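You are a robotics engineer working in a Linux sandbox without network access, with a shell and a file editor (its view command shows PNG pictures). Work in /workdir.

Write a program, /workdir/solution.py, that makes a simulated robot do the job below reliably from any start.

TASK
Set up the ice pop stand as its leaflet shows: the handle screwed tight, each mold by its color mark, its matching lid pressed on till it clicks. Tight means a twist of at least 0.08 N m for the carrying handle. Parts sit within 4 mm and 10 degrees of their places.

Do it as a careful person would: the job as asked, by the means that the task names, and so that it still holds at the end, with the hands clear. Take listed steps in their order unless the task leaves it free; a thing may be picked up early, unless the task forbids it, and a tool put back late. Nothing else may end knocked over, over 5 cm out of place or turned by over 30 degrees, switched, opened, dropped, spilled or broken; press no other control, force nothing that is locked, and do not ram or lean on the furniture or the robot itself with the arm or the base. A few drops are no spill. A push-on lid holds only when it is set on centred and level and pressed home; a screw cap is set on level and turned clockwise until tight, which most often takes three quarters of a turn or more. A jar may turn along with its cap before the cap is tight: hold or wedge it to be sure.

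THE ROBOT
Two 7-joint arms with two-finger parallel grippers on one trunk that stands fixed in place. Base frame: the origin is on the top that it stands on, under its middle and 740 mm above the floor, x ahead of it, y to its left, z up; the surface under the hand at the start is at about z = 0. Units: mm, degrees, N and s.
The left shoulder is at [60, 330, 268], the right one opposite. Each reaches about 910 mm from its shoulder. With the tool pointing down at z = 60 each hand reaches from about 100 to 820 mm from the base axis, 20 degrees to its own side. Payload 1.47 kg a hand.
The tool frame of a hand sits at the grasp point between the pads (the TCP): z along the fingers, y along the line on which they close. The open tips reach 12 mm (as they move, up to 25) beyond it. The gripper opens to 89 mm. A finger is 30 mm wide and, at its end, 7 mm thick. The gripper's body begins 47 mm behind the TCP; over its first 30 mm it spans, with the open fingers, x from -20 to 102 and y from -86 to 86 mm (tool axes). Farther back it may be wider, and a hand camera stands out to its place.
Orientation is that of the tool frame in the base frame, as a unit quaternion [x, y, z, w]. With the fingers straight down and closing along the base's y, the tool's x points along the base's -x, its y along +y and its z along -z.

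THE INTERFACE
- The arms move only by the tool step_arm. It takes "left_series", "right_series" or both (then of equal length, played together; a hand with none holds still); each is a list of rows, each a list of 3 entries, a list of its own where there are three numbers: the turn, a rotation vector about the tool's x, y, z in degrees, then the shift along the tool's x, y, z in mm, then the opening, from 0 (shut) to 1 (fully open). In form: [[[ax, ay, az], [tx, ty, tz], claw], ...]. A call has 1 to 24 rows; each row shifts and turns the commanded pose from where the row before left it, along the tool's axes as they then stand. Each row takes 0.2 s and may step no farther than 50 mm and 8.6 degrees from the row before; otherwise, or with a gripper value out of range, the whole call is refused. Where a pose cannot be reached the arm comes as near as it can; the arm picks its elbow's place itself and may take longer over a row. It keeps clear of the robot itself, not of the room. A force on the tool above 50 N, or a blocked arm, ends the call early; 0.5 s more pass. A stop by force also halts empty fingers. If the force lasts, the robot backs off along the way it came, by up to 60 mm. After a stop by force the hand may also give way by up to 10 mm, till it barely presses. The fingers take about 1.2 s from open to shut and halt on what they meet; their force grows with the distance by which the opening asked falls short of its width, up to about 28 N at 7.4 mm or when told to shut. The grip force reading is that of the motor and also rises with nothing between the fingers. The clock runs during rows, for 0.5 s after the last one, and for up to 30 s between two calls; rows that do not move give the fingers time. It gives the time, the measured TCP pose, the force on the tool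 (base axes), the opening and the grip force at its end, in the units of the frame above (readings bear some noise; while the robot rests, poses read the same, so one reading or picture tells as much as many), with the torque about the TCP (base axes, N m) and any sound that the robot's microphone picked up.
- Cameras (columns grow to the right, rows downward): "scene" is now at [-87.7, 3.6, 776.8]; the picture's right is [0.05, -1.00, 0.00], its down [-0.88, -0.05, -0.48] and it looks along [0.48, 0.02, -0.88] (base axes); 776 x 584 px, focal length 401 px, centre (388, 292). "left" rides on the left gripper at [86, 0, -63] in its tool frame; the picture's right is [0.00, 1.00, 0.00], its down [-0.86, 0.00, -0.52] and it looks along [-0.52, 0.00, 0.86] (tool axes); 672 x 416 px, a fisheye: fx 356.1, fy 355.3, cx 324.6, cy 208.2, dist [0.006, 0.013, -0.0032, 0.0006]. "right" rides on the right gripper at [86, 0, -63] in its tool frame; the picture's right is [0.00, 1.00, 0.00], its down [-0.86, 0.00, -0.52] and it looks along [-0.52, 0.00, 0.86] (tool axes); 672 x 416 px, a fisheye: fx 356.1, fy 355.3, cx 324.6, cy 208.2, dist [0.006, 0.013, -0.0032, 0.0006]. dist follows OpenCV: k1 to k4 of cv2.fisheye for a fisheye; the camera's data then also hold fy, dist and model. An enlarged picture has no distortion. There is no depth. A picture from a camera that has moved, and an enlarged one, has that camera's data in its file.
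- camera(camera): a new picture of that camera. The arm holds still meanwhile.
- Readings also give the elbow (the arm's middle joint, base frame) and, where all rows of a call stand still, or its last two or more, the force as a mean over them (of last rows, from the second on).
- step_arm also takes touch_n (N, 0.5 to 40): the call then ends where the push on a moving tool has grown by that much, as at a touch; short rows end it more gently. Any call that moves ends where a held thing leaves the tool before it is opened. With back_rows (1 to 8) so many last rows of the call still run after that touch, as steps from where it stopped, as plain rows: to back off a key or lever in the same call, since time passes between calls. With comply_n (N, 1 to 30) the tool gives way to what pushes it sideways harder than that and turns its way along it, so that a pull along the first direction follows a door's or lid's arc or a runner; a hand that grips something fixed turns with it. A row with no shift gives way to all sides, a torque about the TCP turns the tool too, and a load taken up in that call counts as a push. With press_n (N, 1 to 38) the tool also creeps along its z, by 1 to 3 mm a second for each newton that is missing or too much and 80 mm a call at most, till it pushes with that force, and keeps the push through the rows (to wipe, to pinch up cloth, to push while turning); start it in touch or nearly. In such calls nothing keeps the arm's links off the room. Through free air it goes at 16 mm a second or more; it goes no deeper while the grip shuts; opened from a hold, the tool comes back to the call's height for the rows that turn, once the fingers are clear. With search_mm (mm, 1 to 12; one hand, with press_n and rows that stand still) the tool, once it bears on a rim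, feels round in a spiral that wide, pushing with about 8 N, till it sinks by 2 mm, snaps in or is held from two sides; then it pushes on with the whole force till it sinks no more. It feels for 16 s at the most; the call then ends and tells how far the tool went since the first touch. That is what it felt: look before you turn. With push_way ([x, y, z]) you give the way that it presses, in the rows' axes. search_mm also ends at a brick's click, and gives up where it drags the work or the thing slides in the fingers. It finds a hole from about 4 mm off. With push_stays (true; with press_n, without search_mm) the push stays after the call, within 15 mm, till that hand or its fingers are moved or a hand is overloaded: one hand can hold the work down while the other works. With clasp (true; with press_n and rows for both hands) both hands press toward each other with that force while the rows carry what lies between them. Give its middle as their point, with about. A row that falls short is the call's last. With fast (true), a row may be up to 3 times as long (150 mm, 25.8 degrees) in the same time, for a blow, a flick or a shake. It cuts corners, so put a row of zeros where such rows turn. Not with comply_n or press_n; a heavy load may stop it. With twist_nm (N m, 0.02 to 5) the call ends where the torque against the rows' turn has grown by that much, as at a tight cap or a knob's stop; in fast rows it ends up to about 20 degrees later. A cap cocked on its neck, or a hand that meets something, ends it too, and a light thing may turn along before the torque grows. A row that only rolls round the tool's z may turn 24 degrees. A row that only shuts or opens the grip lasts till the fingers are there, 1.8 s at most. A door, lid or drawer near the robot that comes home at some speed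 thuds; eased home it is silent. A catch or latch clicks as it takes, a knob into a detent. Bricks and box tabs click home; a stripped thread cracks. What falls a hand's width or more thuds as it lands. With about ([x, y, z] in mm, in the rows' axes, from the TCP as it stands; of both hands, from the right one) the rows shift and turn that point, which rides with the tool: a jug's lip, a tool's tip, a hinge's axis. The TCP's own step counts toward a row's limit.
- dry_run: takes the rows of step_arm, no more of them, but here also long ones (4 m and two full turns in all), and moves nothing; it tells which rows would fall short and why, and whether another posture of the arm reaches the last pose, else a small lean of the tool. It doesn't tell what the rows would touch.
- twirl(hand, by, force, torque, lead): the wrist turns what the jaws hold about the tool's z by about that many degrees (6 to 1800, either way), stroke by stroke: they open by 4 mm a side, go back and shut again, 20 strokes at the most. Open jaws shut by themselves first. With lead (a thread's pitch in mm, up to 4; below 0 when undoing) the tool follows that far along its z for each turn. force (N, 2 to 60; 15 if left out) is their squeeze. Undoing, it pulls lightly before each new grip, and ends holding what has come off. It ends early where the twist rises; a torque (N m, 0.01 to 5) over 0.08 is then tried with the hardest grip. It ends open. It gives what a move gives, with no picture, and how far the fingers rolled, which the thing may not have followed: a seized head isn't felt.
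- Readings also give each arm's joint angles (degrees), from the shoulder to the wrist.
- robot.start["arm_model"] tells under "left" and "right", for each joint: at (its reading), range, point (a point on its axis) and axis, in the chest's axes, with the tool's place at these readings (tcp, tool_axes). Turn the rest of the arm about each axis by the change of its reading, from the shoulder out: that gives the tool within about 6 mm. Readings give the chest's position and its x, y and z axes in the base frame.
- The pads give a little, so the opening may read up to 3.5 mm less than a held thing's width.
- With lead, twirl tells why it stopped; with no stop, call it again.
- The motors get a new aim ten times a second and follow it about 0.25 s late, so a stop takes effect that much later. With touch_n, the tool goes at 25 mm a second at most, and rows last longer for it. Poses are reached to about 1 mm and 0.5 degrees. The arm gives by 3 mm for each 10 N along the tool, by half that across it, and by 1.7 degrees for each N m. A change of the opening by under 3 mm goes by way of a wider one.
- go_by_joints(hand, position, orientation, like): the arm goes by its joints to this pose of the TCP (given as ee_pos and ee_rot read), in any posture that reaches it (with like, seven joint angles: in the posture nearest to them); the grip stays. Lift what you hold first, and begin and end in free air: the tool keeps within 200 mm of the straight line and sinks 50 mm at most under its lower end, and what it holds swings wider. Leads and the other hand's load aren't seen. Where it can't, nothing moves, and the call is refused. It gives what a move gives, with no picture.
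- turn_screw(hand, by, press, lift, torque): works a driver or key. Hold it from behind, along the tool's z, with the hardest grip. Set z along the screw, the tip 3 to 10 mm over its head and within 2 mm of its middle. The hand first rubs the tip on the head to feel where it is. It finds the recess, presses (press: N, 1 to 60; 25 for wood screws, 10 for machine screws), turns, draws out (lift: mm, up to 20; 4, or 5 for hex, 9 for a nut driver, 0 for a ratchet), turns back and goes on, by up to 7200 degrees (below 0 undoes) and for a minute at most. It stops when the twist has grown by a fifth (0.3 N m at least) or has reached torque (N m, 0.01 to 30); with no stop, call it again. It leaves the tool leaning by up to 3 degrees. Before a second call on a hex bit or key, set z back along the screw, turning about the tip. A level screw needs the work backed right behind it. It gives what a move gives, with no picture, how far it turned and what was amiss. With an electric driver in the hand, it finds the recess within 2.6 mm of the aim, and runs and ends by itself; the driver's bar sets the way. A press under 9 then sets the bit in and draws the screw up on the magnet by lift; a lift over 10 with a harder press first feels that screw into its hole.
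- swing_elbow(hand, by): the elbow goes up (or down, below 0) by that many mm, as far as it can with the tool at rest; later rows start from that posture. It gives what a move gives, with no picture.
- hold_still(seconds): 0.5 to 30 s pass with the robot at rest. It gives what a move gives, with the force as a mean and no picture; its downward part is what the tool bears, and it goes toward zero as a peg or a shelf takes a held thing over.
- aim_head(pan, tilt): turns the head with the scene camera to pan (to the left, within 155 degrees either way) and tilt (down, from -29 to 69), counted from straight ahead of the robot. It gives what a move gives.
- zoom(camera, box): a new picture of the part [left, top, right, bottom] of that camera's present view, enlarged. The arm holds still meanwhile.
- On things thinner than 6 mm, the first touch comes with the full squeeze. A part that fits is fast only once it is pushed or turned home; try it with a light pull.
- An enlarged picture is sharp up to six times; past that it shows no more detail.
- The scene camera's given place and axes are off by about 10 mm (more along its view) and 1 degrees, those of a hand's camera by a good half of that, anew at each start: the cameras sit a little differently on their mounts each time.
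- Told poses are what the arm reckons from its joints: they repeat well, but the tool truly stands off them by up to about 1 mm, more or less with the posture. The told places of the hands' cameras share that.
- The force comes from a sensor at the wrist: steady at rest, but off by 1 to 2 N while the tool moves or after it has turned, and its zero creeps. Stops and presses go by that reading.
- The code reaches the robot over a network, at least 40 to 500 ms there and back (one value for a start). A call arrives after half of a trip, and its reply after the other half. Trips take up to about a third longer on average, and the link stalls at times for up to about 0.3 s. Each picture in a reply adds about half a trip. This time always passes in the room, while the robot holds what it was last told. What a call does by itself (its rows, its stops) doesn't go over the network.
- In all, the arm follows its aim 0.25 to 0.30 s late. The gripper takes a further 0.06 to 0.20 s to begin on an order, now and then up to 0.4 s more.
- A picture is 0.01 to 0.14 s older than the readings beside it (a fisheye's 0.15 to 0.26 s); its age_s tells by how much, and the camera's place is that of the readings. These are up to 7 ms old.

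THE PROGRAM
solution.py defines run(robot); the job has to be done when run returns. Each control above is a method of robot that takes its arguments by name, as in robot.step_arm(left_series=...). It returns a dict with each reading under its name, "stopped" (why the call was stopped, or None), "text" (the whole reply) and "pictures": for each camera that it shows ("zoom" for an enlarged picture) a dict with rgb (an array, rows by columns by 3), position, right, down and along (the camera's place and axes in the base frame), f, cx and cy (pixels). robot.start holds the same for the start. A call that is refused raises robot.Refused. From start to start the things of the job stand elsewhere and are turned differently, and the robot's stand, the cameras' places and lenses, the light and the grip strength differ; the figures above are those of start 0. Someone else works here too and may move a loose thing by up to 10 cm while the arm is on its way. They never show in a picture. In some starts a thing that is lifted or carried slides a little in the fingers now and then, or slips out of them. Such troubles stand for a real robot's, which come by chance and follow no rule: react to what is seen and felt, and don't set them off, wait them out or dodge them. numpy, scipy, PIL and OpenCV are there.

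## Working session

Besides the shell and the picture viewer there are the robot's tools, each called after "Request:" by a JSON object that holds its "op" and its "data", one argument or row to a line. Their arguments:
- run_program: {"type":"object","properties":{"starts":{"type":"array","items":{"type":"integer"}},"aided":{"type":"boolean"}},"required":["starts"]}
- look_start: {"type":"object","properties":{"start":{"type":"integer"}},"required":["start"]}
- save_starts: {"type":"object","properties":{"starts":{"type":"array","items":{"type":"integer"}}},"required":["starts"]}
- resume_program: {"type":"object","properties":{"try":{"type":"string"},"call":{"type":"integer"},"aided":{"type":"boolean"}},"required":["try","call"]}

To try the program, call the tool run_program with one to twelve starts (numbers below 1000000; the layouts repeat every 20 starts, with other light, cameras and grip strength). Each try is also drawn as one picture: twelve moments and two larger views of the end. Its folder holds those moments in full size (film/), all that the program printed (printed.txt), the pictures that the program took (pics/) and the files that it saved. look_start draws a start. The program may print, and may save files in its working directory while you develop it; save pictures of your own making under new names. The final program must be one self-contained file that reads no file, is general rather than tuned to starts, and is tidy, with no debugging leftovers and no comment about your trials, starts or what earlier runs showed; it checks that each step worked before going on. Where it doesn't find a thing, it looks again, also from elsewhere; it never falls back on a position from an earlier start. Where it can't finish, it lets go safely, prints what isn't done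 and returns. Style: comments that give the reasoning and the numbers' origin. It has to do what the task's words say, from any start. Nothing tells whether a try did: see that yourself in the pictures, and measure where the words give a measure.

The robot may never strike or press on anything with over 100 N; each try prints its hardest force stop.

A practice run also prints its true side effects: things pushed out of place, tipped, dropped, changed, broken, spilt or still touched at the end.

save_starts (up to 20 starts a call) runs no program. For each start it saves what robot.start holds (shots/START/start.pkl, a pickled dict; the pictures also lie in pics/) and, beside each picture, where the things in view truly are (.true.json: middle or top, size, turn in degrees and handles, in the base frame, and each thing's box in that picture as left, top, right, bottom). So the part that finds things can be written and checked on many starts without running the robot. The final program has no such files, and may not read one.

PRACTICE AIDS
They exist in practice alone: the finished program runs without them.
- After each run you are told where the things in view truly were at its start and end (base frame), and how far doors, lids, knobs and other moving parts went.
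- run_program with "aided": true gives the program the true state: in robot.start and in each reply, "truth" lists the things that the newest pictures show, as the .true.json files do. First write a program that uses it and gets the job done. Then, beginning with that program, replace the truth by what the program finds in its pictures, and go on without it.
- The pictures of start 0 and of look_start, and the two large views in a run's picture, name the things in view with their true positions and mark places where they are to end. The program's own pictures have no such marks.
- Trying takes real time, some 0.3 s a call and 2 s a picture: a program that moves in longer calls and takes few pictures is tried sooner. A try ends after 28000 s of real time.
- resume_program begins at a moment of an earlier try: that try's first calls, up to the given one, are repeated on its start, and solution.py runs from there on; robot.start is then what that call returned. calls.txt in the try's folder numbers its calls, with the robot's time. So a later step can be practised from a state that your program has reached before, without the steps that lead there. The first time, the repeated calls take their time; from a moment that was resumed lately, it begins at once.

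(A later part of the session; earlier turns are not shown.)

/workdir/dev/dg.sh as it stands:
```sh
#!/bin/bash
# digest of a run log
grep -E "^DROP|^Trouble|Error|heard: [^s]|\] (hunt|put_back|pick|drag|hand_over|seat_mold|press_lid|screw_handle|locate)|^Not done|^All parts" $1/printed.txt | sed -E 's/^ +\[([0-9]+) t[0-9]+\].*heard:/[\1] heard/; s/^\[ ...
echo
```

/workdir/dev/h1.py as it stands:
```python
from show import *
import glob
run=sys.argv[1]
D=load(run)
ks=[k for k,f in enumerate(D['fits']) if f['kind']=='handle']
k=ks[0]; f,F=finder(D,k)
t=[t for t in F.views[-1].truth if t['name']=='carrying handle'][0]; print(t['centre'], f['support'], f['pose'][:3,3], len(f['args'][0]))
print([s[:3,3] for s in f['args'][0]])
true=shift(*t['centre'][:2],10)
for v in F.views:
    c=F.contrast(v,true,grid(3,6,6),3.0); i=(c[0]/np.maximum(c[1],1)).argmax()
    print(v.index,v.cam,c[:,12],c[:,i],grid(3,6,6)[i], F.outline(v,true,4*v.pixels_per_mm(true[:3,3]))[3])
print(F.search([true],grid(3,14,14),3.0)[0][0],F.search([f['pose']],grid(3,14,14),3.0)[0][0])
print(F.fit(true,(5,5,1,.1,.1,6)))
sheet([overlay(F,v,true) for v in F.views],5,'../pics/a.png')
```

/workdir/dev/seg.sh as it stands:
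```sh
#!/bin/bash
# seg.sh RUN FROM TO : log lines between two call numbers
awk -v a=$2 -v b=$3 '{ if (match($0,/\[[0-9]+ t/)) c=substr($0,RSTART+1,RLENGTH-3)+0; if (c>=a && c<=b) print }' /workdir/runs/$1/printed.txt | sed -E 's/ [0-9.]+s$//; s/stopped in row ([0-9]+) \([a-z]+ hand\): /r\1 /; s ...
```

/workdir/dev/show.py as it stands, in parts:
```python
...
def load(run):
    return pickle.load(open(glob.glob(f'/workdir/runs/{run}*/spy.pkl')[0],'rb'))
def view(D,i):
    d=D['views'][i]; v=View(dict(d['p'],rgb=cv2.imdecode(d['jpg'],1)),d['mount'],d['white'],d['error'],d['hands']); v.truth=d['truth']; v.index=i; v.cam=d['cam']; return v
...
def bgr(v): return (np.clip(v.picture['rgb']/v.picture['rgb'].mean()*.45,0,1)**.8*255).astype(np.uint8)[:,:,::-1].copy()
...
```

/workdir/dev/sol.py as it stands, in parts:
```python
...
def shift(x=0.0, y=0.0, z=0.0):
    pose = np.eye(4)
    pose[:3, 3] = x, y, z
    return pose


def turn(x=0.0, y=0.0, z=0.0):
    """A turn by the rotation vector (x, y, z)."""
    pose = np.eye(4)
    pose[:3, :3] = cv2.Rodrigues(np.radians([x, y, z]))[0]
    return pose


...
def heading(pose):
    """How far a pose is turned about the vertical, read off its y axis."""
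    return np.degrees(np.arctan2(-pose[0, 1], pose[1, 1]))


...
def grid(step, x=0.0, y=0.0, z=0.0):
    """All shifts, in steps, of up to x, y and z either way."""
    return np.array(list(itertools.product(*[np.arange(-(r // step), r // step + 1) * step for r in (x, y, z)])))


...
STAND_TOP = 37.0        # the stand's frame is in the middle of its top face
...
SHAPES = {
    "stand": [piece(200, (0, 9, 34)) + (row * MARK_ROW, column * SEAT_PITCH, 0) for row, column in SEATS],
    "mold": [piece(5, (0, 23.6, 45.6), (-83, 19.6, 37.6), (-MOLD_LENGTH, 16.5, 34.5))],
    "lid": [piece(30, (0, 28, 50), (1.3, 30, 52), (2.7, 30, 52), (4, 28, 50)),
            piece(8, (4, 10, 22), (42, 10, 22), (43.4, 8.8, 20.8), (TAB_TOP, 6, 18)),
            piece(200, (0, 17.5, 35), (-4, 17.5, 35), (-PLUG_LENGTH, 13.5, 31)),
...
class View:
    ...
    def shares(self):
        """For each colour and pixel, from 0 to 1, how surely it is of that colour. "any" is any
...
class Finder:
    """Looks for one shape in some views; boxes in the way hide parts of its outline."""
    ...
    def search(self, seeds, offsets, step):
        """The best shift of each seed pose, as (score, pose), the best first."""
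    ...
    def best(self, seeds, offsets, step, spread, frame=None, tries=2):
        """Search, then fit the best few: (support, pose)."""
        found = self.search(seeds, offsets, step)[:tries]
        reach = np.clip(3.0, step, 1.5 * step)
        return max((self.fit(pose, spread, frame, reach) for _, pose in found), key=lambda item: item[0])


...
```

```bash
cd /workdir; cat src/30_vision.py; head -8 runs/023_start137/printed.txt | cut -c1-170; ls shots | tr '\n' ' '; diff /tmp/src_022/30_vision.py src/30_vision.py
```

```text
# ---------------------------------------------------------------------------
# Vision: a known shape is searched for by the contrast along its outline, then fitted to edges
# ---------------------------------------------------------------------------

# Hue and saturation after white balance. Wood and grey are there to compete with the parts.
TINTS = {name: saturation * np.exp(1j * np.radians(hue)) for name, hue, saturation in (
    ("yellow", 47, 0.88), ("blue", 227, 0.72), ("pink", 333, 0.58), ("purple", 268, 0.61),
    ("green", 133, 0.61), ("wood", 34, 0.53), ("shaded wood", 29, 0.66), ("grey", 0, 0.0))}
DARK = 0.36             # black parts show about 0.23 of white, shaded white 0.5 and more


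def white_of(rgb):
    """A camera's colour for white: the bright, pale, unclipped pixels (table, stand, wall)."""
    pixels = rgb[::3, ::3].reshape(-1, 3).astype(np.float32)
    top = pixels.max(1)
    pale = pixels[(pixels.min(1) > 0.55 * top) & (top < 250)]
    return np.median(pale[pale.sum(1) >= np.percentile(pale.sum(1), 60)], 0)


def sample(image, uv):
    """Interpolated values of an image at an array (rows, columns, 2) of pixel positions."""
    return cv2.remap(image, uv.astype(np.float32) - 0.5, None, cv2.INTER_LINEAR,
                     borderMode=cv2.BORDER_REPLICATE)


class View:
    """A picture with its camera. The mount is the frame in which the camera's error is constant."""

    def __init__(self, picture, mount, white, error, hands=()):
        self.picture, self.mount = picture, mount
        balanced = picture["rgb"].astype(np.float32) / white
        self.image = cv2.GaussianBlur(balanced, (0, 0), 0.7)
        # A lens blurs light, not pixel values: only with the gamma undone does an edge keep its place.
        self.light = cv2.GaussianBlur(balanced ** 2.2, (0, 0), 0.7)
        self.hands = list(hands)    # boxes round the robot's hands as they stood
        self.maps = {}
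        self.fresh = None           # where it differs from an earlier picture, from 0 to 1
        self.correct(error)

    def correct(self, error):
        """Put the camera where it truly is: off its told place by a shift and a turn."""
        told = np.array([self.picture[axis] for axis in ("right", "down", "along")])
        self.origin = self.picture["position"] + self.mount @ error[:3]
        self.axes = told @ turn(*(self.mount @ error[3:]))[:3, :3].T

    def compare(self, before):
        """Mark what has changed since a picture from the same place; searches then heed only that.
        Grain and soft shadows change a pixel by under 0.05 of white."""
        if before.image.shape == self.image.shape:
            change = np.abs(cv2.GaussianBlur(self.image - before.image, (0, 0), 1.0)).max(2)
            self.fresh = cv2.dilate(np.clip(10 * change - 0.5, 0, 1), np.ones((7, 7)))
        return self

    def project(self, points):
        lens = self.picture
        x, y, z = np.moveaxis((points - self.origin) @ self.axes.T, -1, 0)
        if lens.get("model") == "fisheye":
            radius = np.hypot(x, y) + 1e-9
            angle = np.arctan2(radius, z)
            scale = angle * np.polyval([*lens["dist"][::-1], 1.0], angle ** 2) / radius
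        else:
            scale = 1.0 / np.maximum(z, 1.0)
        return np.stack([lens["cx"] + lens["f"] * x * scale,
                         lens["cy"] + lens.get("fy", lens["f"]) * y * scale], -1)

    def slopes(self, points):
        """Pixels per mm that each point moves along the base's axes: (points, 2, 3)."""
        here = self.project(points)
        return np.stack([self.project(points + 0.1 * axis) - here for axis in np.eye(3)], -1) / 0.1

    def pixels_per_mm(self, point):
        return self.picture["f"] / np.linalg.norm(point - self.origin)

    def shows(self, uv, border=4):
        """Which pixel positions are in the picture."""
        return ((uv > border) & (uv < np.array(self.image.shape[1::-1]) - border)).all(-1)

    def tint(self):
        """Hue and saturation as one complex number. In the darkest pixels they are mostly grain."""
        hue, saturation, value = cv2.split(cv2.cvtColor(self.image, cv2.COLOR_RGB2HSV))
        return saturation * value / (value + 0.02) * np.exp(1j * np.radians(hue))

    def shares(self):
        """For each colour and pixel, from 0 to 1, how surely it is of that colour. "any" is any
        of the six but black, which slots and shadows look like too."""
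        tint = self.tint()
        votes = {name: np.exp(-np.abs(tint - TINTS[name]) ** 2 / 0.04, dtype=np.float32) for name in TINTS}
        total = sum(votes.values()) + 1e-9
        votes["any"] = sum(votes[name] for name in LEAFLET_ORDER if name != "black")
        votes["black"] = votes["grey"] / (1 + np.exp(np.minimum((self.image.max(2) - DARK) / 0.04, 30)))
        return {name: votes[name] / total for name in (*LEAFLET_ORDER, "any")}

    def maps_of(self, colour):
        """The maps made for a colour. They are large, so only one colour's are kept."""
        if colour not in self.maps:
            self.maps = {colour: {}}
        return self.maps[colour]

    def likeness(self, colour, blur):
        """A colour's share or, for None, the picture itself, blurred."""
        maps = self.maps_of(colour)
        if blur not in maps:
            maps[blur] = cv2.GaussianBlur(self.shares()[colour] if colour else self.image, (0, 0), blur)
        return maps[blur]

    def tinge(self, colour):
        """Like a colour's share, but it fades only slowly where glare washes it out, as on edges."""
        maps = self.maps_of(colour)
        if "tinge" not in maps:
            tint, tinge = self.tint(), self.shares()[colour]
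            for name in LEAFLET_ORDER if colour == "any" else (colour,):
                if name == "black":
                    more = np.minimum(1, 2.8 * (DARK + 0.2 - self.image.max(2))) - 1.5 * np.abs(tint)
                else:
                    more = np.minimum(1, (tint / TINTS[name]).real) - 1.6 * np.abs((tint / TINTS[name]).imag)
                tinge = np.maximum(tinge, more, dtype=np.float32)
            maps["tinge"] = tinge
        return maps["tinge"]


class Finder:
    """Looks for one shape in some views; boxes in the way hide parts of its outline."""

    def __init__(self, views, shape, colour, in_the_way=(), least_seen=0.0):
        self.views, self.shape, self.colour = views, shape, colour
        self.in_the_way = list(in_the_way)
        self.least_seen = least_seen    # if a smaller share of the outline is in view, support suffers

    def outline(self, view, pose, spacing):
        """Points on the silhouette that nothing hides, their pixels and outward normals, and how
        many points the whole silhouette has."""
        pieces = [carry(pose, points) for points in self.shape]
        # Hulls are taken in a flat picture aimed at the shape, where straight edges stay straight.
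        ahead = np.concatenate(pieces).mean(0) - view.origin
        ahead /= np.linalg.norm(ahead)
        side = np.cross(view.axes[1], ahead)
        basis = np.array([side, np.cross(ahead, side), ahead])

        def flatten(points):
            x = (points - view.origin) @ basis.T
            return view.picture["f"] * x[:, :2] / np.maximum(x[:, 2:], 1.0)

        hulls = []
        for points in pieces:
            ring = cv2.convexHull(flatten(points).astype(np.float32), returnPoints=False).ravel()
            hulls.append(points[np.append(ring, ring[0])])
        rims = [flatten(hull) for hull in hulls]
        points, ways, owners = [], [], []
        for own, (hull, rim) in enumerate(zip(hulls, rims)):
            run = np.append(0, np.cumsum(np.hypot(*np.diff(rim, axis=0).T)))
            at = np.arange(min(spacing, run[-1]) / 2, run[-1], spacing)
            points.append(np.stack([np.interp(at, run, hull[:, i]) for i in range(3)], 1))
            ways.append(np.diff(hull, axis=0)[np.searchsorted(run, at, "right") - 1])
            owners.append(np.full(len(at), own))
        points, ways, owners = map(np.concatenate, (points, ways, owners))
        flat, outer = flatten(points), np.ones(len(points), bool)
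        for own, rim in enumerate(rims):
            edge, off = np.diff(rim, axis=0), flat[:, None] - rim[:-1]
            depth = (edge[:, 0] * off[..., 1] - edge[:, 1] * off[..., 0]) / (np.hypot(*edge.T) + 1e-9)
            outer &= (owners == own) | (depth.min(1) < -1.5)
        seen = outer & ~blocked(view.origin, points, self.in_the_way + view.hands)
        points, ways = points[seen], ways[seen]
        uv = view.project(points)
        along = view.project(points + 0.1 * ways / np.linalg.norm(ways, axis=1)[:, None]) - uv
        normals = along[:, ::-1] * (1, -1) / (np.hypot(*along.T)[:, None] + 1e-12)
        return points, uv, normals, outer.sum()

    def contrast(self, view, pose, offsets, step):
        """How well the outline parts the shape from its ground, for each of many small shifts:
        the sums over its points, and how many count."""
        scale = view.pixels_per_mm(pose[:3, 3])
        points, uv, normals, whole = self.outline(view, pose, 4.0 * scale)
        if not len(points):
            return np.zeros((2, len(offsets)))
        uv = uv + (offsets @ view.slopes(points).reshape(-1, 3).T).reshape(len(offsets), -1, 2)
        reach = max(1.5, 0.6 * step * scale)
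        image = view.likeness(self.colour, 0.5 * round(reach))
        across = sample(image, uv - reach * normals) - sample(image, uv + reach * normals)
        if self.colour is None:
            # White and steel have no colour of their own: any clean edge along the outline
            # counts, however faint, but print and wood grain, which also change along it, do not.
            way = 1.5 * reach * normals[:, ::-1] * (1, -1)
            along = np.linalg.norm(sample(image, uv - way) - sample(image, uv + way), axis=2)
            across = np.linalg.norm(across, axis=2)
            across = (across - along) / (across + along + 0.04)
        if view.fresh is not None:
            across *= 0.2 + 0.8 * sample(view.fresh, uv)
        seen = view.shows(uv)
        # A mostly hidden outline must not win on the strength of a few points.
        return np.array([(across * seen).sum(1), np.maximum(seen.sum(1), 0.5 * whole)])

    def search(self, seeds, offsets, step):
        """The best shift of each seed pose, as (score, pose), the best first."""
        found = []
        for seed in seeds:
            total, count = sum(self.contrast(view, seed, offsets, step) for view in self.views)
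            score = total / np.maximum(count, 1)
            found.append((float(score.max()), shift(*offsets[score.argmax()]) @ seed))
        return sorted(found, key=lambda item: -item[0])

    def edges(self, view, pose, reach):
        """The picture's edges within reach (pixels) of the outline: the outline's points and
        normals, the pixels matched, and how clear each match is (0 to 1)."""
        points, uv, normals, _ = self.outline(view, pose, 3.0)
        seen = view.shows(uv)
        points, uv, normals = points[seen], uv[seen], normals[seen]
        if not len(points):
            return points, normals, uv, np.zeros(0)
        scale, reach = view.pixels_per_mm(pose[:3, 3]), int(np.ceil(reach))
        deep = int(max(3, 3.5 * scale))     # glossy parts mirror their ground for 3 mm from the outline
        lines = uv[:, None] + np.arange(-reach - deep, reach + 4)[:, None] * normals[:, None]
        way = max(1.0, 0.4 * scale) * normals[:, None, ::-1] * (1, -1)

        def profile(image):
            return np.mean([sample(image, lines + side * way) for side in (-2, -1, 0, 1, 2)], 0)

        def at(values, offset):
            return values[:, deep + offset:deep + offset + 2 * reach + 1]

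        def slope(values, offset):
            return np.linalg.norm(at(values, offset + 1) - at(values, offset - 1), axis=2)

        light, strength = profile(view.light), slope(profile(view.image), 0)
        before, here, after = [slope(light, offset) for offset in (-1, 0, 1)]
        clear = strength / (strength + 0.04) * (here >= before) * (here > after)
        if self.colour is not None:
            tinge = profile(view.tinge(self.colour))
            inside = np.max([at(tinge, -2), at(tinge, -3), np.mean([at(tinge, -k) for k in range(2, deep + 1)], 0)], 0)
            clear *= np.sqrt(np.clip(2.0 * (inside - np.minimum(at(tinge, 2), at(tinge, 3))) - 0.1, 0, 1))
            clear *= strength ** 2 / (strength ** 2 + 0.03 ** 2)
        offsets = np.arange(-reach, reach + 1)
        best = np.arange(len(points)), (clear * np.exp(-0.5 * (offsets / (reach + 1.0)) ** 2)).argmax(1)
        bend = np.minimum(before[best] - 2 * here[best] + after[best], -1e-6)
        offset = offsets[best[1]] + np.clip(0.5 * (before[best] - after[best]) / bend, -0.5, 0.5)
        return points, normals, uv + offset[:, None] * normals, clear[best]

    def fit(self, guess, spread, frame=None, reach=4.0):
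        """Fit a pose to the edges: (support, pose).

        spread tells how far the guess may be off, in mm along and degrees about the axes of a
        frame (by default the base's axes at the guess); reach, how far off (mm) edges are looked
        for at first.
        """
        frame = shift(*guess[:3, 3]) if frame is None else frame
        pivot, axes = frame[:3, 3], np.kron(np.eye(2), frame[:3, :3])
        stiffness = axes @ np.diag(1.0 / np.square(spread)) @ axes.T
        change, pose = np.zeros(6), guess
        for share in (1.0, 1.0, 0.7, 0.7, 0.5, 0.35, 0.25, 0.0):
            matrix, pull = stiffness.copy(), -stiffness @ change
            for view in self.views:
                scale = view.pixels_per_mm(pivot)
                # Neighbouring points err together: 8 mm of outline make one measure, which is
                # good to 0.25 mm and a thousandth of the distance.
                trust = 3.0 / (8 * scale) / (scale * (0.25 + np.linalg.norm(pivot - view.origin) / 1000)) ** 2
                pixels = max(2.0, 0.8 * scale, share * reach * scale)
                points, normals, found, clear = self.edges(view, pose, pixels)
                if len(points):
                    miss = ((found - view.project(points)) * normals).sum(1)
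                    slope = np.einsum("pi,pij->pj", normals, view.slopes(points))
                    slope = np.hstack([slope, np.radians(np.cross(points - pivot - change[:3], slope))])
                    weight = trust * clear / (1 + (miss / (0.4 * pixels)) ** 2)
                    matrix += slope.T @ (weight[:, None] * slope)
                    pull += slope.T @ (weight * miss)
            change += np.linalg.solve(matrix, pull)
            pose = nudge(guess, change, pivot)
        return self.support(pose), pose

    def support(self, pose):
        """The share of the outline in view that has an edge within 1 mm, or 1.5 pixels."""
        hits = [[]]
        for view in self.views:
            near = max(1.5, view.pixels_per_mm(pose[:3, 3]))
            points, _, found, clear = self.edges(view, pose, near + 0.5)
            hits.append((np.linalg.norm(found - view.project(points), axis=1) < near) & (clear > 0.3))
        hits = np.concatenate(hits)
        whole = sum(self.outline(view, pose, 3.0)[3] for view in self.views) if self.least_seen else 0
        share = hits.sum() / max(len(hits), 40, self.least_seen * whole)
        # With no colour to tell them by, stray edges fit more easily: squared, the shares compare.
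        return share if self.colour else share ** 2

    def best(self, seeds, offsets, step, spread, frame=None, tries=2):
        """Search, then fit the best few: (support, pose)."""
        found = self.search(seeds, offsets, step)[:tries]
        reach = np.clip(3.0, step, 1.5 * step)
        return max((self.fit(pose, spread, frame, reach) for _, pose in found), key=lambda item: item[0])


class KnobFinder(Finder):
    """Looks for a round outline whose middle is white."""

    def contrast(self, view, pose, offsets, step):
        total, count = super().contrast(view, pose, offsets, step)
        middle = sample(view.likeness(None, 8), view.project(pose[:3, 3] + offsets)[None])[0]
        return np.array([total * (middle.min(1) > np.maximum(0.8 * middle.max(1), DARK)), count])


def calibrate(views, sightings, stand, spread):
    """A camera's error from its views of the stand's marks: (error, stand's pose, worst slack).

    sightings holds the stand as each view alone shows it; spread, how far the stand may be off
    in x, y, z and heading. Each view gets some slack, since the arm stands up to 1 mm off.
    """
    marks, matches = Finder(views, SHAPES["stand"], "any"), []
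    for view, sighting in zip(views, sightings):
        points, normals, found, clear = marks.edges(view, sighting, 2.0)
        good = clear > 0.3
        matches.append((carry(inverse(sighting), points[good]), normals[good], found[good]))

    def placed(values):
        return nudge(stand, np.array([*values[6:9], 0, 0, values[9]]))

    def misses(values):
        slack = values[10:].reshape(-1, 3)
        # What is expected beforehand: the mount within 8 mm and 0.7 degrees, the arm within 0.5 mm.
        rows = [values[:3] / 8.0, values[3:6] / 0.7, values[6:10] / spread, slack.ravel() / 0.5]
        for view, off, (points, normals, found) in zip(views, slack, matches):
            view.correct(values[:6])
            miss = ((view.project(carry(placed(values), points) + off) - found) * normals).sum(1)
            rows.append(miss / 2.0)
        return np.concatenate(rows)

    values = least_squares(misses, np.zeros(10 + 3 * len(views))).x
    misses(values)
    return values[:6], placed(values), np.abs(values[10:]).max()


def patches(amount, points, count):
    """The middles of the largest patches of an amount (0 to 1) on a map of points 4 mm apart."""
    amount, found = cv2.GaussianBlur(amount.astype(np.float32), (0, 0), 2.5), []
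    while len(found) < count and amount.max() > 0.15:
        found.append(points[np.unravel_index(amount.argmax(), amount.shape)])
        amount[np.linalg.norm(points - found[-1], axis=2) < 40] = 0
    return np.reshape(found, (-1, 3))


   fit0 stand any v0(s1) s0.61 [305.2  79.2  37.8] h-4 err[15.2 80.2  0.3] tilt 0/0 0.2s
   fit1 rack any v0(s1) s0.88 [454.8  21.7  80. ] h0  0.4s
   fit2 lid yellow v0(s1) s0.68 [488.1  97.8  80. ] h1 err[10.1 14.8  0. ] tilt 0/0 0.2s
   fit3 lid blue v0(s1) s0.65 [489.1 -54.1  80. ] h1 err[11.1 14.9 -0. ] tilt 0/0 0.2s
   fit4 lid pink v0(s1) s0.82 [420.2  21.7  79.9] h0 err[10.2 14.7 -0.1] tilt 0/0 0.2s
   fit5 lid purple v0(s1) s0.68 [488.5  21.9  80. ] h0 err[10.5 14.9 -0. ] tilt 0/0 0.2s
   fit6 lid black v0(s1) s0.78 [420.4 -54.3  80. ] h0 err[10.5 14.7  0. ] tilt 0/0 0.2s
   fit7 lid green v0(s1) s0.93 [420.1  97.6  80. ] h1 err[10.1 14.6 -0. ] tilt 0/0 0.2s
0 1 10 11 12 13 14 15 16 17 18 19 2 3 4 5 6 7 8 9 284c284,294
<         return max((self.fit(pose, spread, frame, max(3.0, step)) for _, pose in found), key=lambda item: item[0])
---
>         reach = np.clip(3.0, step, 1.5 * step)
>         return max((self.fit(pose, spread, frame, reach) for _, pose in found), key=lambda item: item[0])
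> 
> 
> class KnobFinder(Finder):
>     """Looks for a round outline whose middle is white."""
> 
>     def contrast(self, view, pose, offsets, step):
>         total, count = super().contrast(view, pose, offsets, step)
>         middle = sample(view.likeness(None, 8), view.project(pose[:3, 3] + offsets)[None])[0]
>         return np.array([total * (middle.min(1) > np.maximum(0.8 * middle.max(1), DARK)), count])
```

```bash
cd /workdir; for r in 147 139 143 154; do echo "== $r"; bash dev/dg.sh runs/023_start$r | uniq -c | cut -c1-330 | head -48; done
```

```text
== 147
      1 32:pick handle right end; 
      1 DROP handle from [314.1 -39.2 187.5]
      1    [47] heard thud; 
      1 !! the handle slipped out of the right hand.
      1    54:hunt handle; 55:locate handle; 63:pick handle left rough; 71:put_back left; 
      1 !! the handle had to be moved into the open first.
      1    79:hunt handle; 79:locate handle; 88:locate handle; 94:locate handle; 100:locate handle; 107:locate handle; 117:locate handle; 124:locate handle; 131:locate handle; 140:locate handle; 150:locate handle; 159:locate handle; 166:locate handle; 173:locate handle; 180:locate handle; 187:locate handle; 194:locate handle; 20
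      1 !! the handle had to be moved into the open first.
      1    271:hunt handle; 271:locate handle; 281:locate handle; 287:locate handle; 294:locate handle; 300:locate handle; 312:locate handle; 319:locate handle; 329:locate handle; 337:locate handle; 344:locate handle; 351:locate handle; 358:locate handle; 365:locate handle; 372:locate handle; 382:locate handle; 390:locate handle
      1 !! the left arm has no clear way.
      1    463:screw_handle right; 
      1 !! the stand is not where it was.
      1    481:pick handle left end; 
      1 !! the stand is not where it was.
      2 !! the stand was not found.
      1    496:put_back left; 
      6 !! the stand was not found.
      1    515:pick yellow mold left side; 524:hand_over left; 538:seat_mold right; 
      1 !! the stand is not where it was.
      2 !! the stand was not found.
      1    547:put_back right; 
     11 !! the stand was not found.
      1    565:pick blue mold left side; 573:hand_over left; 
      1 !! the blue mold slipped out of the left hand.
     13 !! the stand was not found.
      1    592:pick pink mold right side; 600:hand_over right; 613:seat_mold left; 
      1 !! the stand is not where it was.
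      2 !! the stand was not found.
      1    621:put_back left; 
     11 !! the stand was not found.
      1    641:pick purple mold left side; 649:hand_over left; 663:seat_mold right; 
      1 !! the stand is not where it was.
      2 !! the stand was not found.
      1    672:put_back right; 
     11 !! the stand was not found.
      1    690:pick black mold right side; 
      1 !! the black mold is no longer where it was.
     13 !! the stand was not found.
      1    710:pick green mold left side; 719:hand_over left; 735:seat_mold right; 
      1 !! the stand is not where it was.
      2 !! the stand was not found.
      1    744:put_back right; 
     13 !! the stand was not found.
      1    Not done: handle, yellow mold, blue mold, pink mold, purple mold, black mold, green mold, yellow lid, blue lid, pink lid, purple lid, black lid, green lid; 
      1 
== 139
      1 33:pick handle right end; 
      1 DROP handle from [327.1 -35.8 219.9]
      1    [49] heard thud; 
      1 !! the handle slipped out of the right hand.
      1    56:hunt handle; 57:locate handle; 65:locate handle; 74:locate handle; 81:locate handle; 90:pick handle left side; 98:hand_over left; 
      1 !! the left arm has no clear way.
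      1    [120] heard thud; 
      1 !! the handle slipped out of the right hand.
      1    126:hunt handle; 127:locate handle; 137:pick handle right end; 153:screw_handle right; 170:pick yellow mold left side; 178:hand_over left; 189:seat_mold right; 201:pick blue mold left side; 209:hand_over left; 220:seat_mold right; 231:pick pink mold right side; 239:hand_over right; 251:seat_mold left; 262:pick purple 
      1 !! the green lid slipped out of the left hand.
      1    470:hunt green lid; 471:locate green lid; 479:pick green lid left side; 487:hand_over left; 501:press_lid right; All parts are fitted.; 
      1 
== 143
      1 33:pick handle right end; 
      1 DROP handle from [ 373.4 -101.2  289.9]
      1    [49] heard thud; 
      1 !! the handle slipped out of the right hand.
      1    56:hunt handle; 57:locate handle; 64:locate handle; 70:locate handle; 76:locate handle; 85:locate handle; 91:locate handle; 100:locate handle; 110:pick handle right side; 119:hand_over right; 
      1 !! the right arm has no clear way.
      1    143:screw_handle left; 161:pick yellow mold left side; 169:hand_over left; 182:seat_mold right; 194:pick blue mold left side; 202:hand_over left; 214:seat_mold right; 227:pick pink mold right side; 236:hand_over right; 249:seat_mold left; 260:pick purple mold left side; 268:hand_over left; 283:seat_mold right; 294:pic
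      1 
== 154
      1 32:hunt handle; 32:locate handle; 43:locate handle; 51:locate handle; 58:locate handle; 65:locate handle; 74:locate handle; 81:locate handle; 87:locate handle; 95:locate handle; 102:locate handle; 109:locate handle; 116:locate handle; 124:pick handle right end; 
      1 DROP handle from [ 344.3 -206.3  184. ]
      1    [140] heard thud; 
      1 !! the handle slipped out of the right hand.
      1    148:hunt handle; 149:locate handle; 156:locate handle; 163:locate handle; 169:locate handle; 179:locate handle; 186:locate handle; 196:locate handle; 203:locate handle; 209:locate handle; 217:locate handle; 224:locate handle; 231:locate handle; 238:locate handle; 246:pick handle right end; 263:screw_handle right; 283:
      1 !! the blue mold slipped out of the left hand.
      1    328:hunt blue mold; 329:locate blue mold; 337:pick blue mold left side; 345:hand_over left; 358:seat_mold right; 369:pick pink mold right side; 377:hand_over right; 390:seat_mold left; 401:pick purple mold left side; 409:hand_over left; 421:seat_mold right; 432:pick black mold right side; 440:hand_over right; [451] he
      1 !! the black mold slipped out of the left hand.
      1    455:hunt black mold; 456:locate black mold; 464:pick black mold right side; 472:hand_over right; 483:seat_mold left; 494:pick green mold left side; 502:hand_over left; 515:seat_mold right; 528:pick yellow lid left end; 539:press_lid left; 547:pick blue lid right end; 559:press_lid right; 567:pick pink lid left end; 57
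      1 
```

```bash
cd /workdir; bash dev/seg.sh 023_start147 425 482 | grep -v "fit[0-9]* \(lid\|mold\)" | cut -c1-200 | tail -62
```

```text
[431 t1990] fetch handle
[432 t1990] pick handle left side 
 fit470 handle None v156(l1) s0.83 [ 116.3 -175.9 9.2] h0 err[ 1.2 -0.7 1. ] tilt 82/81
 fit471 handle None v157(l1) s0.89 [ 116.8 -175.6 8.5] h0 err[ 1.6 -0.4 0.3] tilt 82/81
[440 t2027] hand_over left
 fit472 handle None v159(r2) s0.85 [329.7 302. 182.3] h-89 err[1.3 0.7 0.2] tilt 37/37
[451 t2051] hold_stand left 
Trouble: the left arm has no clear way.
[452 t2053] look_round
 fit473 rack any v160(s1) s0.97 [201. 103.8 37.2] h-8 
 fit474 rack any v160(s1) s0.78 [396.7 109.7 80.1] h1 
[454 t2057] hold_stand left 
 fit490 stand any v161(l1) s0.83 [201.6 102.4 37.2] h-8 err[ 1.6 -0.6 -0.3] tilt 0/0
 [459 t2070] step_arm left [217.2 189.7 63.9] F[0.1 0.4 1. ] w0.0 r8 TOUCH 
[463 t2079] screw_handle right 
 fit491 stand any v162(r1) s0.99 [200.9 103.1 37.1] h-8 err[ 0.9 0.1 -0.4] tilt 0/0
 fit492 handle None v162(r1) s0.78 [202.4 101.3 104.2] h-8 err[ 0. 0.3 -0.3] tilt 0/0
 fit493 slots None v163(l1) s1.00 [200.9 103.7 37. ] h-8 
 fit494 slots None v164(r1) s1.00 [200.3 103. 37.1] h-8 
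 fit495 handle None v164(r2) s0.99 [202.1 103.2 58. ] h-8 err[0.5 0.2 0.5] tilt 0/0
 fit496 slots None v165(l1) s0.99 [200.8 103.7 37. ] h-8 
 fit497 slots None v166(r1) s1.00 [200.6 102.8 37.1] h-8 
 fit498 handle None v166(r2) s0.99 [200.8 103.2 57.2] h-8 err[0.8 0.3 0.7] tilt 0/0
 [471 t2088] step_arm right [200.9 103.3 188.2] F[-0.7 0. 0.3] w31.6 r10 TOUCH 
 [472 t2155] twirl right [197.2 102.6 186.4] F[-2. -0.6 -0.9] w47.6 fingers rolled: 720.0 | strokes: 6
 [473 t2184] twirl right [196.7 102.3 185.8] F[-0.6 -0.2 -0.2] w47.6 the twist at the wrist rose to the torque asked for fingers rolled: 373.0 | strokes: 4
 fit499 slots None v167(l1) s0.40 [199. 102.8 37.1] h-8 
Trouble: the stand is not where it was.
[477 t2188] look_round
 fit500 rack any v169(s1) s0.96 [198.1 102.5 37.1] h-10 
 fit501 rack any v169(s1) s0.78 [396.7 109.7 80.1] h1 
 fit502 handle None v169(s1) s0.79 [198.2 102.7 37.1] h-8 err[ 1.1 0.7 -0.4] tilt 0/0
[480 t2196] fetch handle
[481 t2196] pick handle left end 
 fit519 handle None v170(l1) s0.92 [198.9 101.6 37.1] h-8 err[ 1.8 -0.4 -0.4] tilt 0/0
 fit520 handle None v171(l1) s0.97 [198.5 101.6 36.8] h-8 err[ 1.4 -0.3 -0.7] tilt 0/0
```

```bash
cd /workdir/dev; cat show.py; cat t1.py | head -30
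```

```text
# show.py RUN f12 f13 v3 ... : overlays of fits / plain views
from t1 import *
import glob
def load(run):
    return pickle.load(open(glob.glob(f'/workdir/runs/{run}*/spy.pkl')[0],'rb'))
def view(D,i):
    d=D['views'][i]; v=View(dict(d['p'],rgb=cv2.imdecode(d['jpg'],1)),d['mount'],d['white'],d['error'],d['hands']); v.truth=d['truth']; v.index=i; v.cam=d['cam']; return v
def finder(D,k):
    f=D['fits'][k]; V=[view(D,i) for i in f['views']]
    for v,(o,a) in zip(V,f['origins']): v.origin,v.axes=o,a
    shape=SHAPES.get(f['kind']) or (f['kind']=='slots' and SLOTS) or [SHAPES['lid'][0]+(x,y,0) for x,y in RACK_PLACES]
    return f,Finder(V,shape,f['colour'],f['way'])
def bgr(v): return (np.clip(v.picture['rgb']/v.picture['rgb'].mean()*.45,0,1)**.8*255).astype(np.uint8)[:,:,::-1].copy()
def overlay(F,v,pose,m=30,size=420):
    uv=v.project(carry(pose,np.concatenate(F.shape))); H,W=v.image.shape[:2]
    a=np.clip(uv.min(0)-m,0,[W-20,H-20]).astype(int); b=np.clip(uv.max(0)+m,a+20,[W,H]).astype(int)
    s=size/max(b-a); im=cv2.resize(bgr(v)[a[1]:b[1],a[0]:b[0]],None,fx=s,fy=s,interpolation=cv2.INTER_CUBIC)
    pts,n,f,c=F.edges(v,pose,max(2,.6*v.pixels_per_mm(pose[:3,3])))
    for u,ok in zip(v.project(pts),c>.3): cv2.circle(im,tuple(np.round(((u-a)*s-.5)*8).astype(int)),7,(0,255,0) if ok else (0,0,255),-1,cv2.LINE_AA,3)
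    return im
if __name__=='__main__':
    D=load(sys.argv[1]); ims=[]; size=420
    for a in sys.argv[2:]:
        if a[0]=='s': size=int(a[1:]); continue
        if a[0]=='v':
            im=bgr(view(D,int(a[1:]))); s=size/max(im.shape); out=[cv2.resize(im,None,fx=s,fy=s,interpolation=cv2.INTER_AREA)]
        else:
            f,F=finder(D,int(a[1:])); out=[overlay(F,v,f['pose'],size=size) for v in (F.views[-2:] if a[0]=='f' else F.views)]
        for im in out: cv2.putText(im,a,(2,14),0,.5,(0,255,255)); ims.append(im)
    sheet(ims,min(len(ims),max(1,1700//size)),'/workdir/pics/a.png')
import sys,pickle,json,time; sys.path.insert(0,'/workdir/dev')
from sol import *
np.set_printoptions(precision=2, suppress=True, linewidth=200)
def draw(view,shape,pose,im=None,s=2,floor=-np.inf,col=(0,255,0)):
    if im is None:
        im=view.picture['rgb'][:,:,::-1].copy(); im[view.hidden>0]//=2; im[view.hidden>0,0]+=60
        im=cv2.resize(im,None,fx=s,fy=s,interpolation=cv2.INTER_CUBIC)
    _,uv,n=outline(view,shape,pose,3.0,floor)
    for u in uv: cv2.circle(im,tuple(np.round((u*s-0.5)*8).astype(int)),4,col,-1,cv2.LINE_AA,3)
    return im
def crop(view,shape,pose,im,s=2,m=25):
    uv=view.project(carry(pose,np.concatenate(shape))); a=np.maximum(uv.min(0)-m,0)*s; b=(uv.max(0)+m)*s
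    return im[int(a[1]):max(int(b[1]),int(a[1])+5),int(a[0]):max(int(b[0]),int(a[0])+5)]
def sheet(ims,cols,name,h=None):
    ims=[i if i.size else np.zeros((9,9,3),np.uint8) for i in ims]
    if h: ims=[cv2.resize(i,None,fx=h/max(i.shape[:2]),fy=h/max(i.shape[:2]),interpolation=cv2.INTER_AREA) for i in ims]
    H=max(i.shape[0] for i in ims); w=max(i.shape[1] for i in ims)
    rows=-(-len(ims)//cols); out=np.zeros((rows*H,cols*w,3),np.uint8)
    for k,i in enumerate(ims): out[k//cols*H:k//cols*H+i.shape[0],k%cols*w:k%cols*w+i.shape[1]]=i
    cv2.imwrite(name,out)
```

```bash
cd /workdir/dev; cat > k1.py <<'E'
from show import *
for run in ('023_start137','023_start140'):
    D=load(run); v=view(D,0); t=[t for t in v.truth if t['name']=='pop stand'][0]; print(t['centre'])
    marks = Finder([v], SHAPES["stand"], "any")
    seeds = [shift(*spot) @ turn(z=yaw) for spot in grid(60, 120, 180) + (270, 0, STAND_TOP) for yaw in range(-90, 90, 9)]
    found = marks.search(seeds, grid(6, 30, 30), 6)[:10]
    print([(round(s,2),p[:2,3].round().tolist(),round(heading(p))) for s,p in found])
    print([round(marks.best([p@turn(z=y) for y in (-6,-3,0,3,6)],grid(2,6,6),2,(5,5,20,.1,.1,3))[0],2) for s,p in found])
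    cv2.imwrite(f'/workdir/pics/{run[-3:]}.png',np.hstack([bgr(v),cv2.cvtColor((v.shares()['any']*255).astype(np.uint8),cv2.COLOR_GRAY2BGR)]))
E
python3 k1.py
```

```text
[290.0, -1.0, 25.0]
[(0.27, [306.0, 144.0], 0), (0.25, [306.0, 150.0], 0), (0.24, [306.0, 78.0], 0), (0.22, [306.0, 78.0], -9), (0.21, [318.0, 150.0], -9), (0.21, [318.0, 150.0], -9), (0.18, [408.0, 66.0], -9), (0.17, [402.0, 12.0], 0), (0.17, [306.0, 12.0], 0), (0.17, [402.0, 78.0], 0)]
[np.float64(0.35), np.float64(0.35), np.float64(0.62), np.float64(0.62), np.float64(0.34), np.float64(0.34), np.float64(0.38), np.float64(0.47), np.float64(0.91), np.float64(0.38)]
[240.0, -3.0, 25.0]
[(0.28, [264.0, 114.0], 0), (0.26, [264.0, 42.0], 0), (0.24, [276.0, 114.0], -9), (0.22, [366.0, 42.0], 0), (0.21, [252.0, -90.0], -9), (0.21, [264.0, -24.0], 0), (0.19, [366.0, -24.0], 0), (0.18, [252.0, -90.0], -9), (0.18, [366.0, 108.0], 0), (0.17, [360.0, -90.0], 0)]
[np.float64(0.36), np.float64(0.67), np.float64(0.35), np.float64(0.36), np.float64(0.69), np.float64(0.97), np.float64(0.43), np.float64(0.69), np.float64(0.25), np.float64(0.32)]
```

View /workdir/pics/137.png

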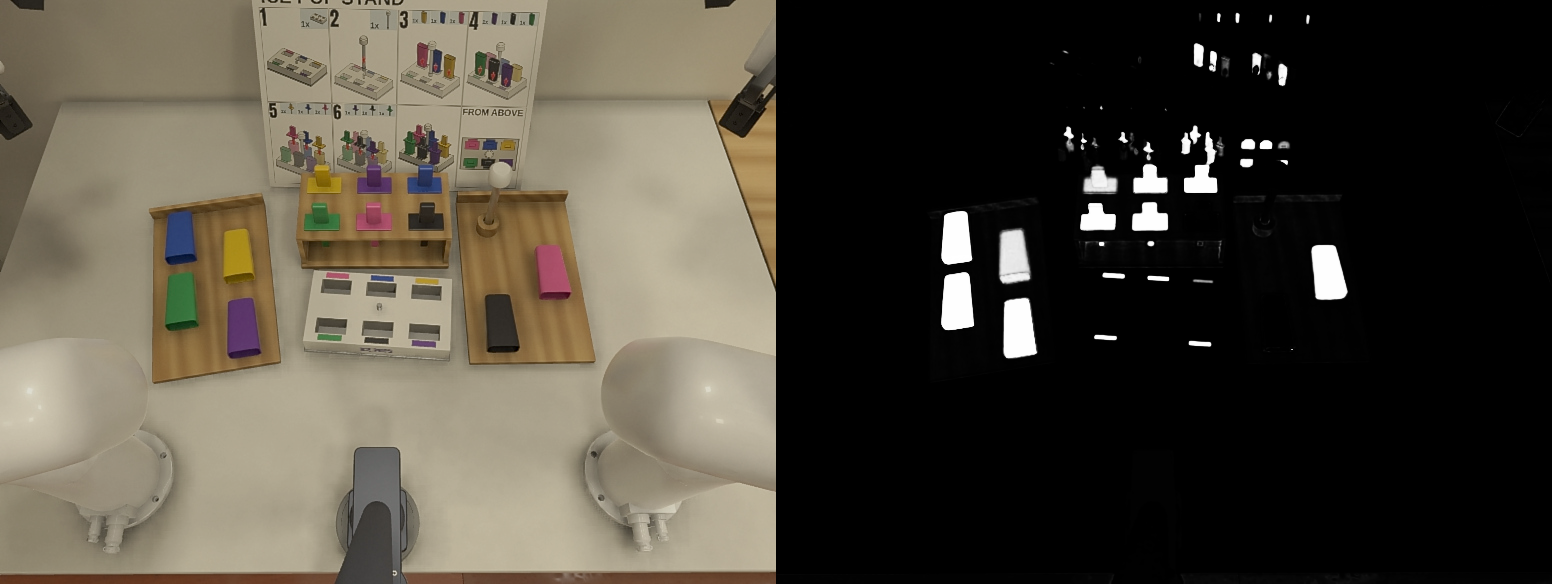

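```bash
cd /workdir; bash dev/seg.sh 023_start154 28 126 | grep -E "handle|Trouble" | grep -v "locate" | cut -c1-120 | awk '{ if ($0 ~ /s0\.[0-3]/ && NR>6) next; print }' | head -50; cd dev; python3 h1.py 023_start154 2>&1 | head -20
```

```text
[32 t56] hunt handle
 fit32 handle None v14(l3) s0.43 [544.2 33. 232.9] h-94 err[101.7 173.3 123.2] tilt 113/0
 fit34 handle None v14(l3) s0.44 [550.7 24.7 251.5] h-98 err[103.8 171.5 130.6] tilt 123/0
 fit36 handle None v14(l3) s0.20 [ 671.7 -178.4 174.9] h147 err[185.5 62.1 54.2] tilt 123/0
 fit38 handle None v14(l3) s0.23 [605.8 1.5 115. ] h-130 err[128.7 161.1 69.9] tilt 59/0
 fit39 handle None v15(s1) s0.21 [238.9 3.9 38.9] h-55 err[-201.6 210.4 28.3] tilt 3/0
 fit90 handle None v34(l3) s0.53 [ 411.6 -120.5 56.2] h0 err[ 46. 86.1 -27.3] tilt 91/0
 fit92 handle None v34(l3) s0.46 [ 412.2 -120. 47.7] h0 err[ 46.5 86.7 -30.5] tilt 87/0
 fit128 handle None v49(r3) s0.84 [ 438.3 -205.5 10.3] h-0 err[ 1. 0.5 -0.2] tilt 0/0
[123 t494] fetch handle
[124 t494] pick handle right end 
 fit135 handle None v50(r1) s0.92 [ 437.7 -205. 10.2] h0 err[ 0.4 0.9 -0.3] tilt 0/0
 fit136 handle None v51(r1) s0.94 [ 437.6 -205.3 9.8] h1 err[ 0.3 0.6 -0.7] tilt 0/0
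[437.0, -206.0, 82.0] 0.588967009194159 [563.03  10.64   9.67] 12
[array([ 438., -207.,   10.]), array([554., 216.,  10.]), array([ 249., -138.,   10.]), array([507.,  11.,  80.]), array([560.,  11.,  10.]), array([566.,  98.,  10.]), array([  90., -356.,   10.]), array([ 96., 347.,  10.]), array([ 112., -328.,   10.]), array([  87., -207.,   10.]), array([115., 322.,  10.]), array([414., 139.,  10.])]
1 left [ 0. 33.] [ 0. 33.] [-6. -6. -0.] 66
2 left [ 0.  35.5] [ 0.  35.5] [-6. -6. -0.] 71
3 left [ 0.3 35. ] [ 0.91 35.  ] [-6. -6. -0.] 70
4 left [0. 0.] [0. 0.] [-6. -6. -0.] 64
5 right [ 0. 34.] [ 0. 34.] [-6.  6. -0.] 68
6 right [0. 0.] [0. 0.] [-6. -6. -0.] 74
7 right [ 0. 36.] [ 1.35 36.  ] [ 0.  6. -0.] 72
8 right [0. 0.] [0. 0.] [-6. -6. -0.] 65
9 scene [17.7 60. ] [17.7 60. ] [ 0.  0. -0.] 60
0.07712673285788592 0.03787373166817885
(np.float64(0.587114184516782), array([[   1.  ,   -0.01,   -0.  ,  436.92],
       [   0.01,    1.  ,   -0.  , -205.88],
       [   0.  ,    0.  ,    1.  ,    9.52],
       [   0.  ,    0.  ,    0.  ,    1.  ]]))
```

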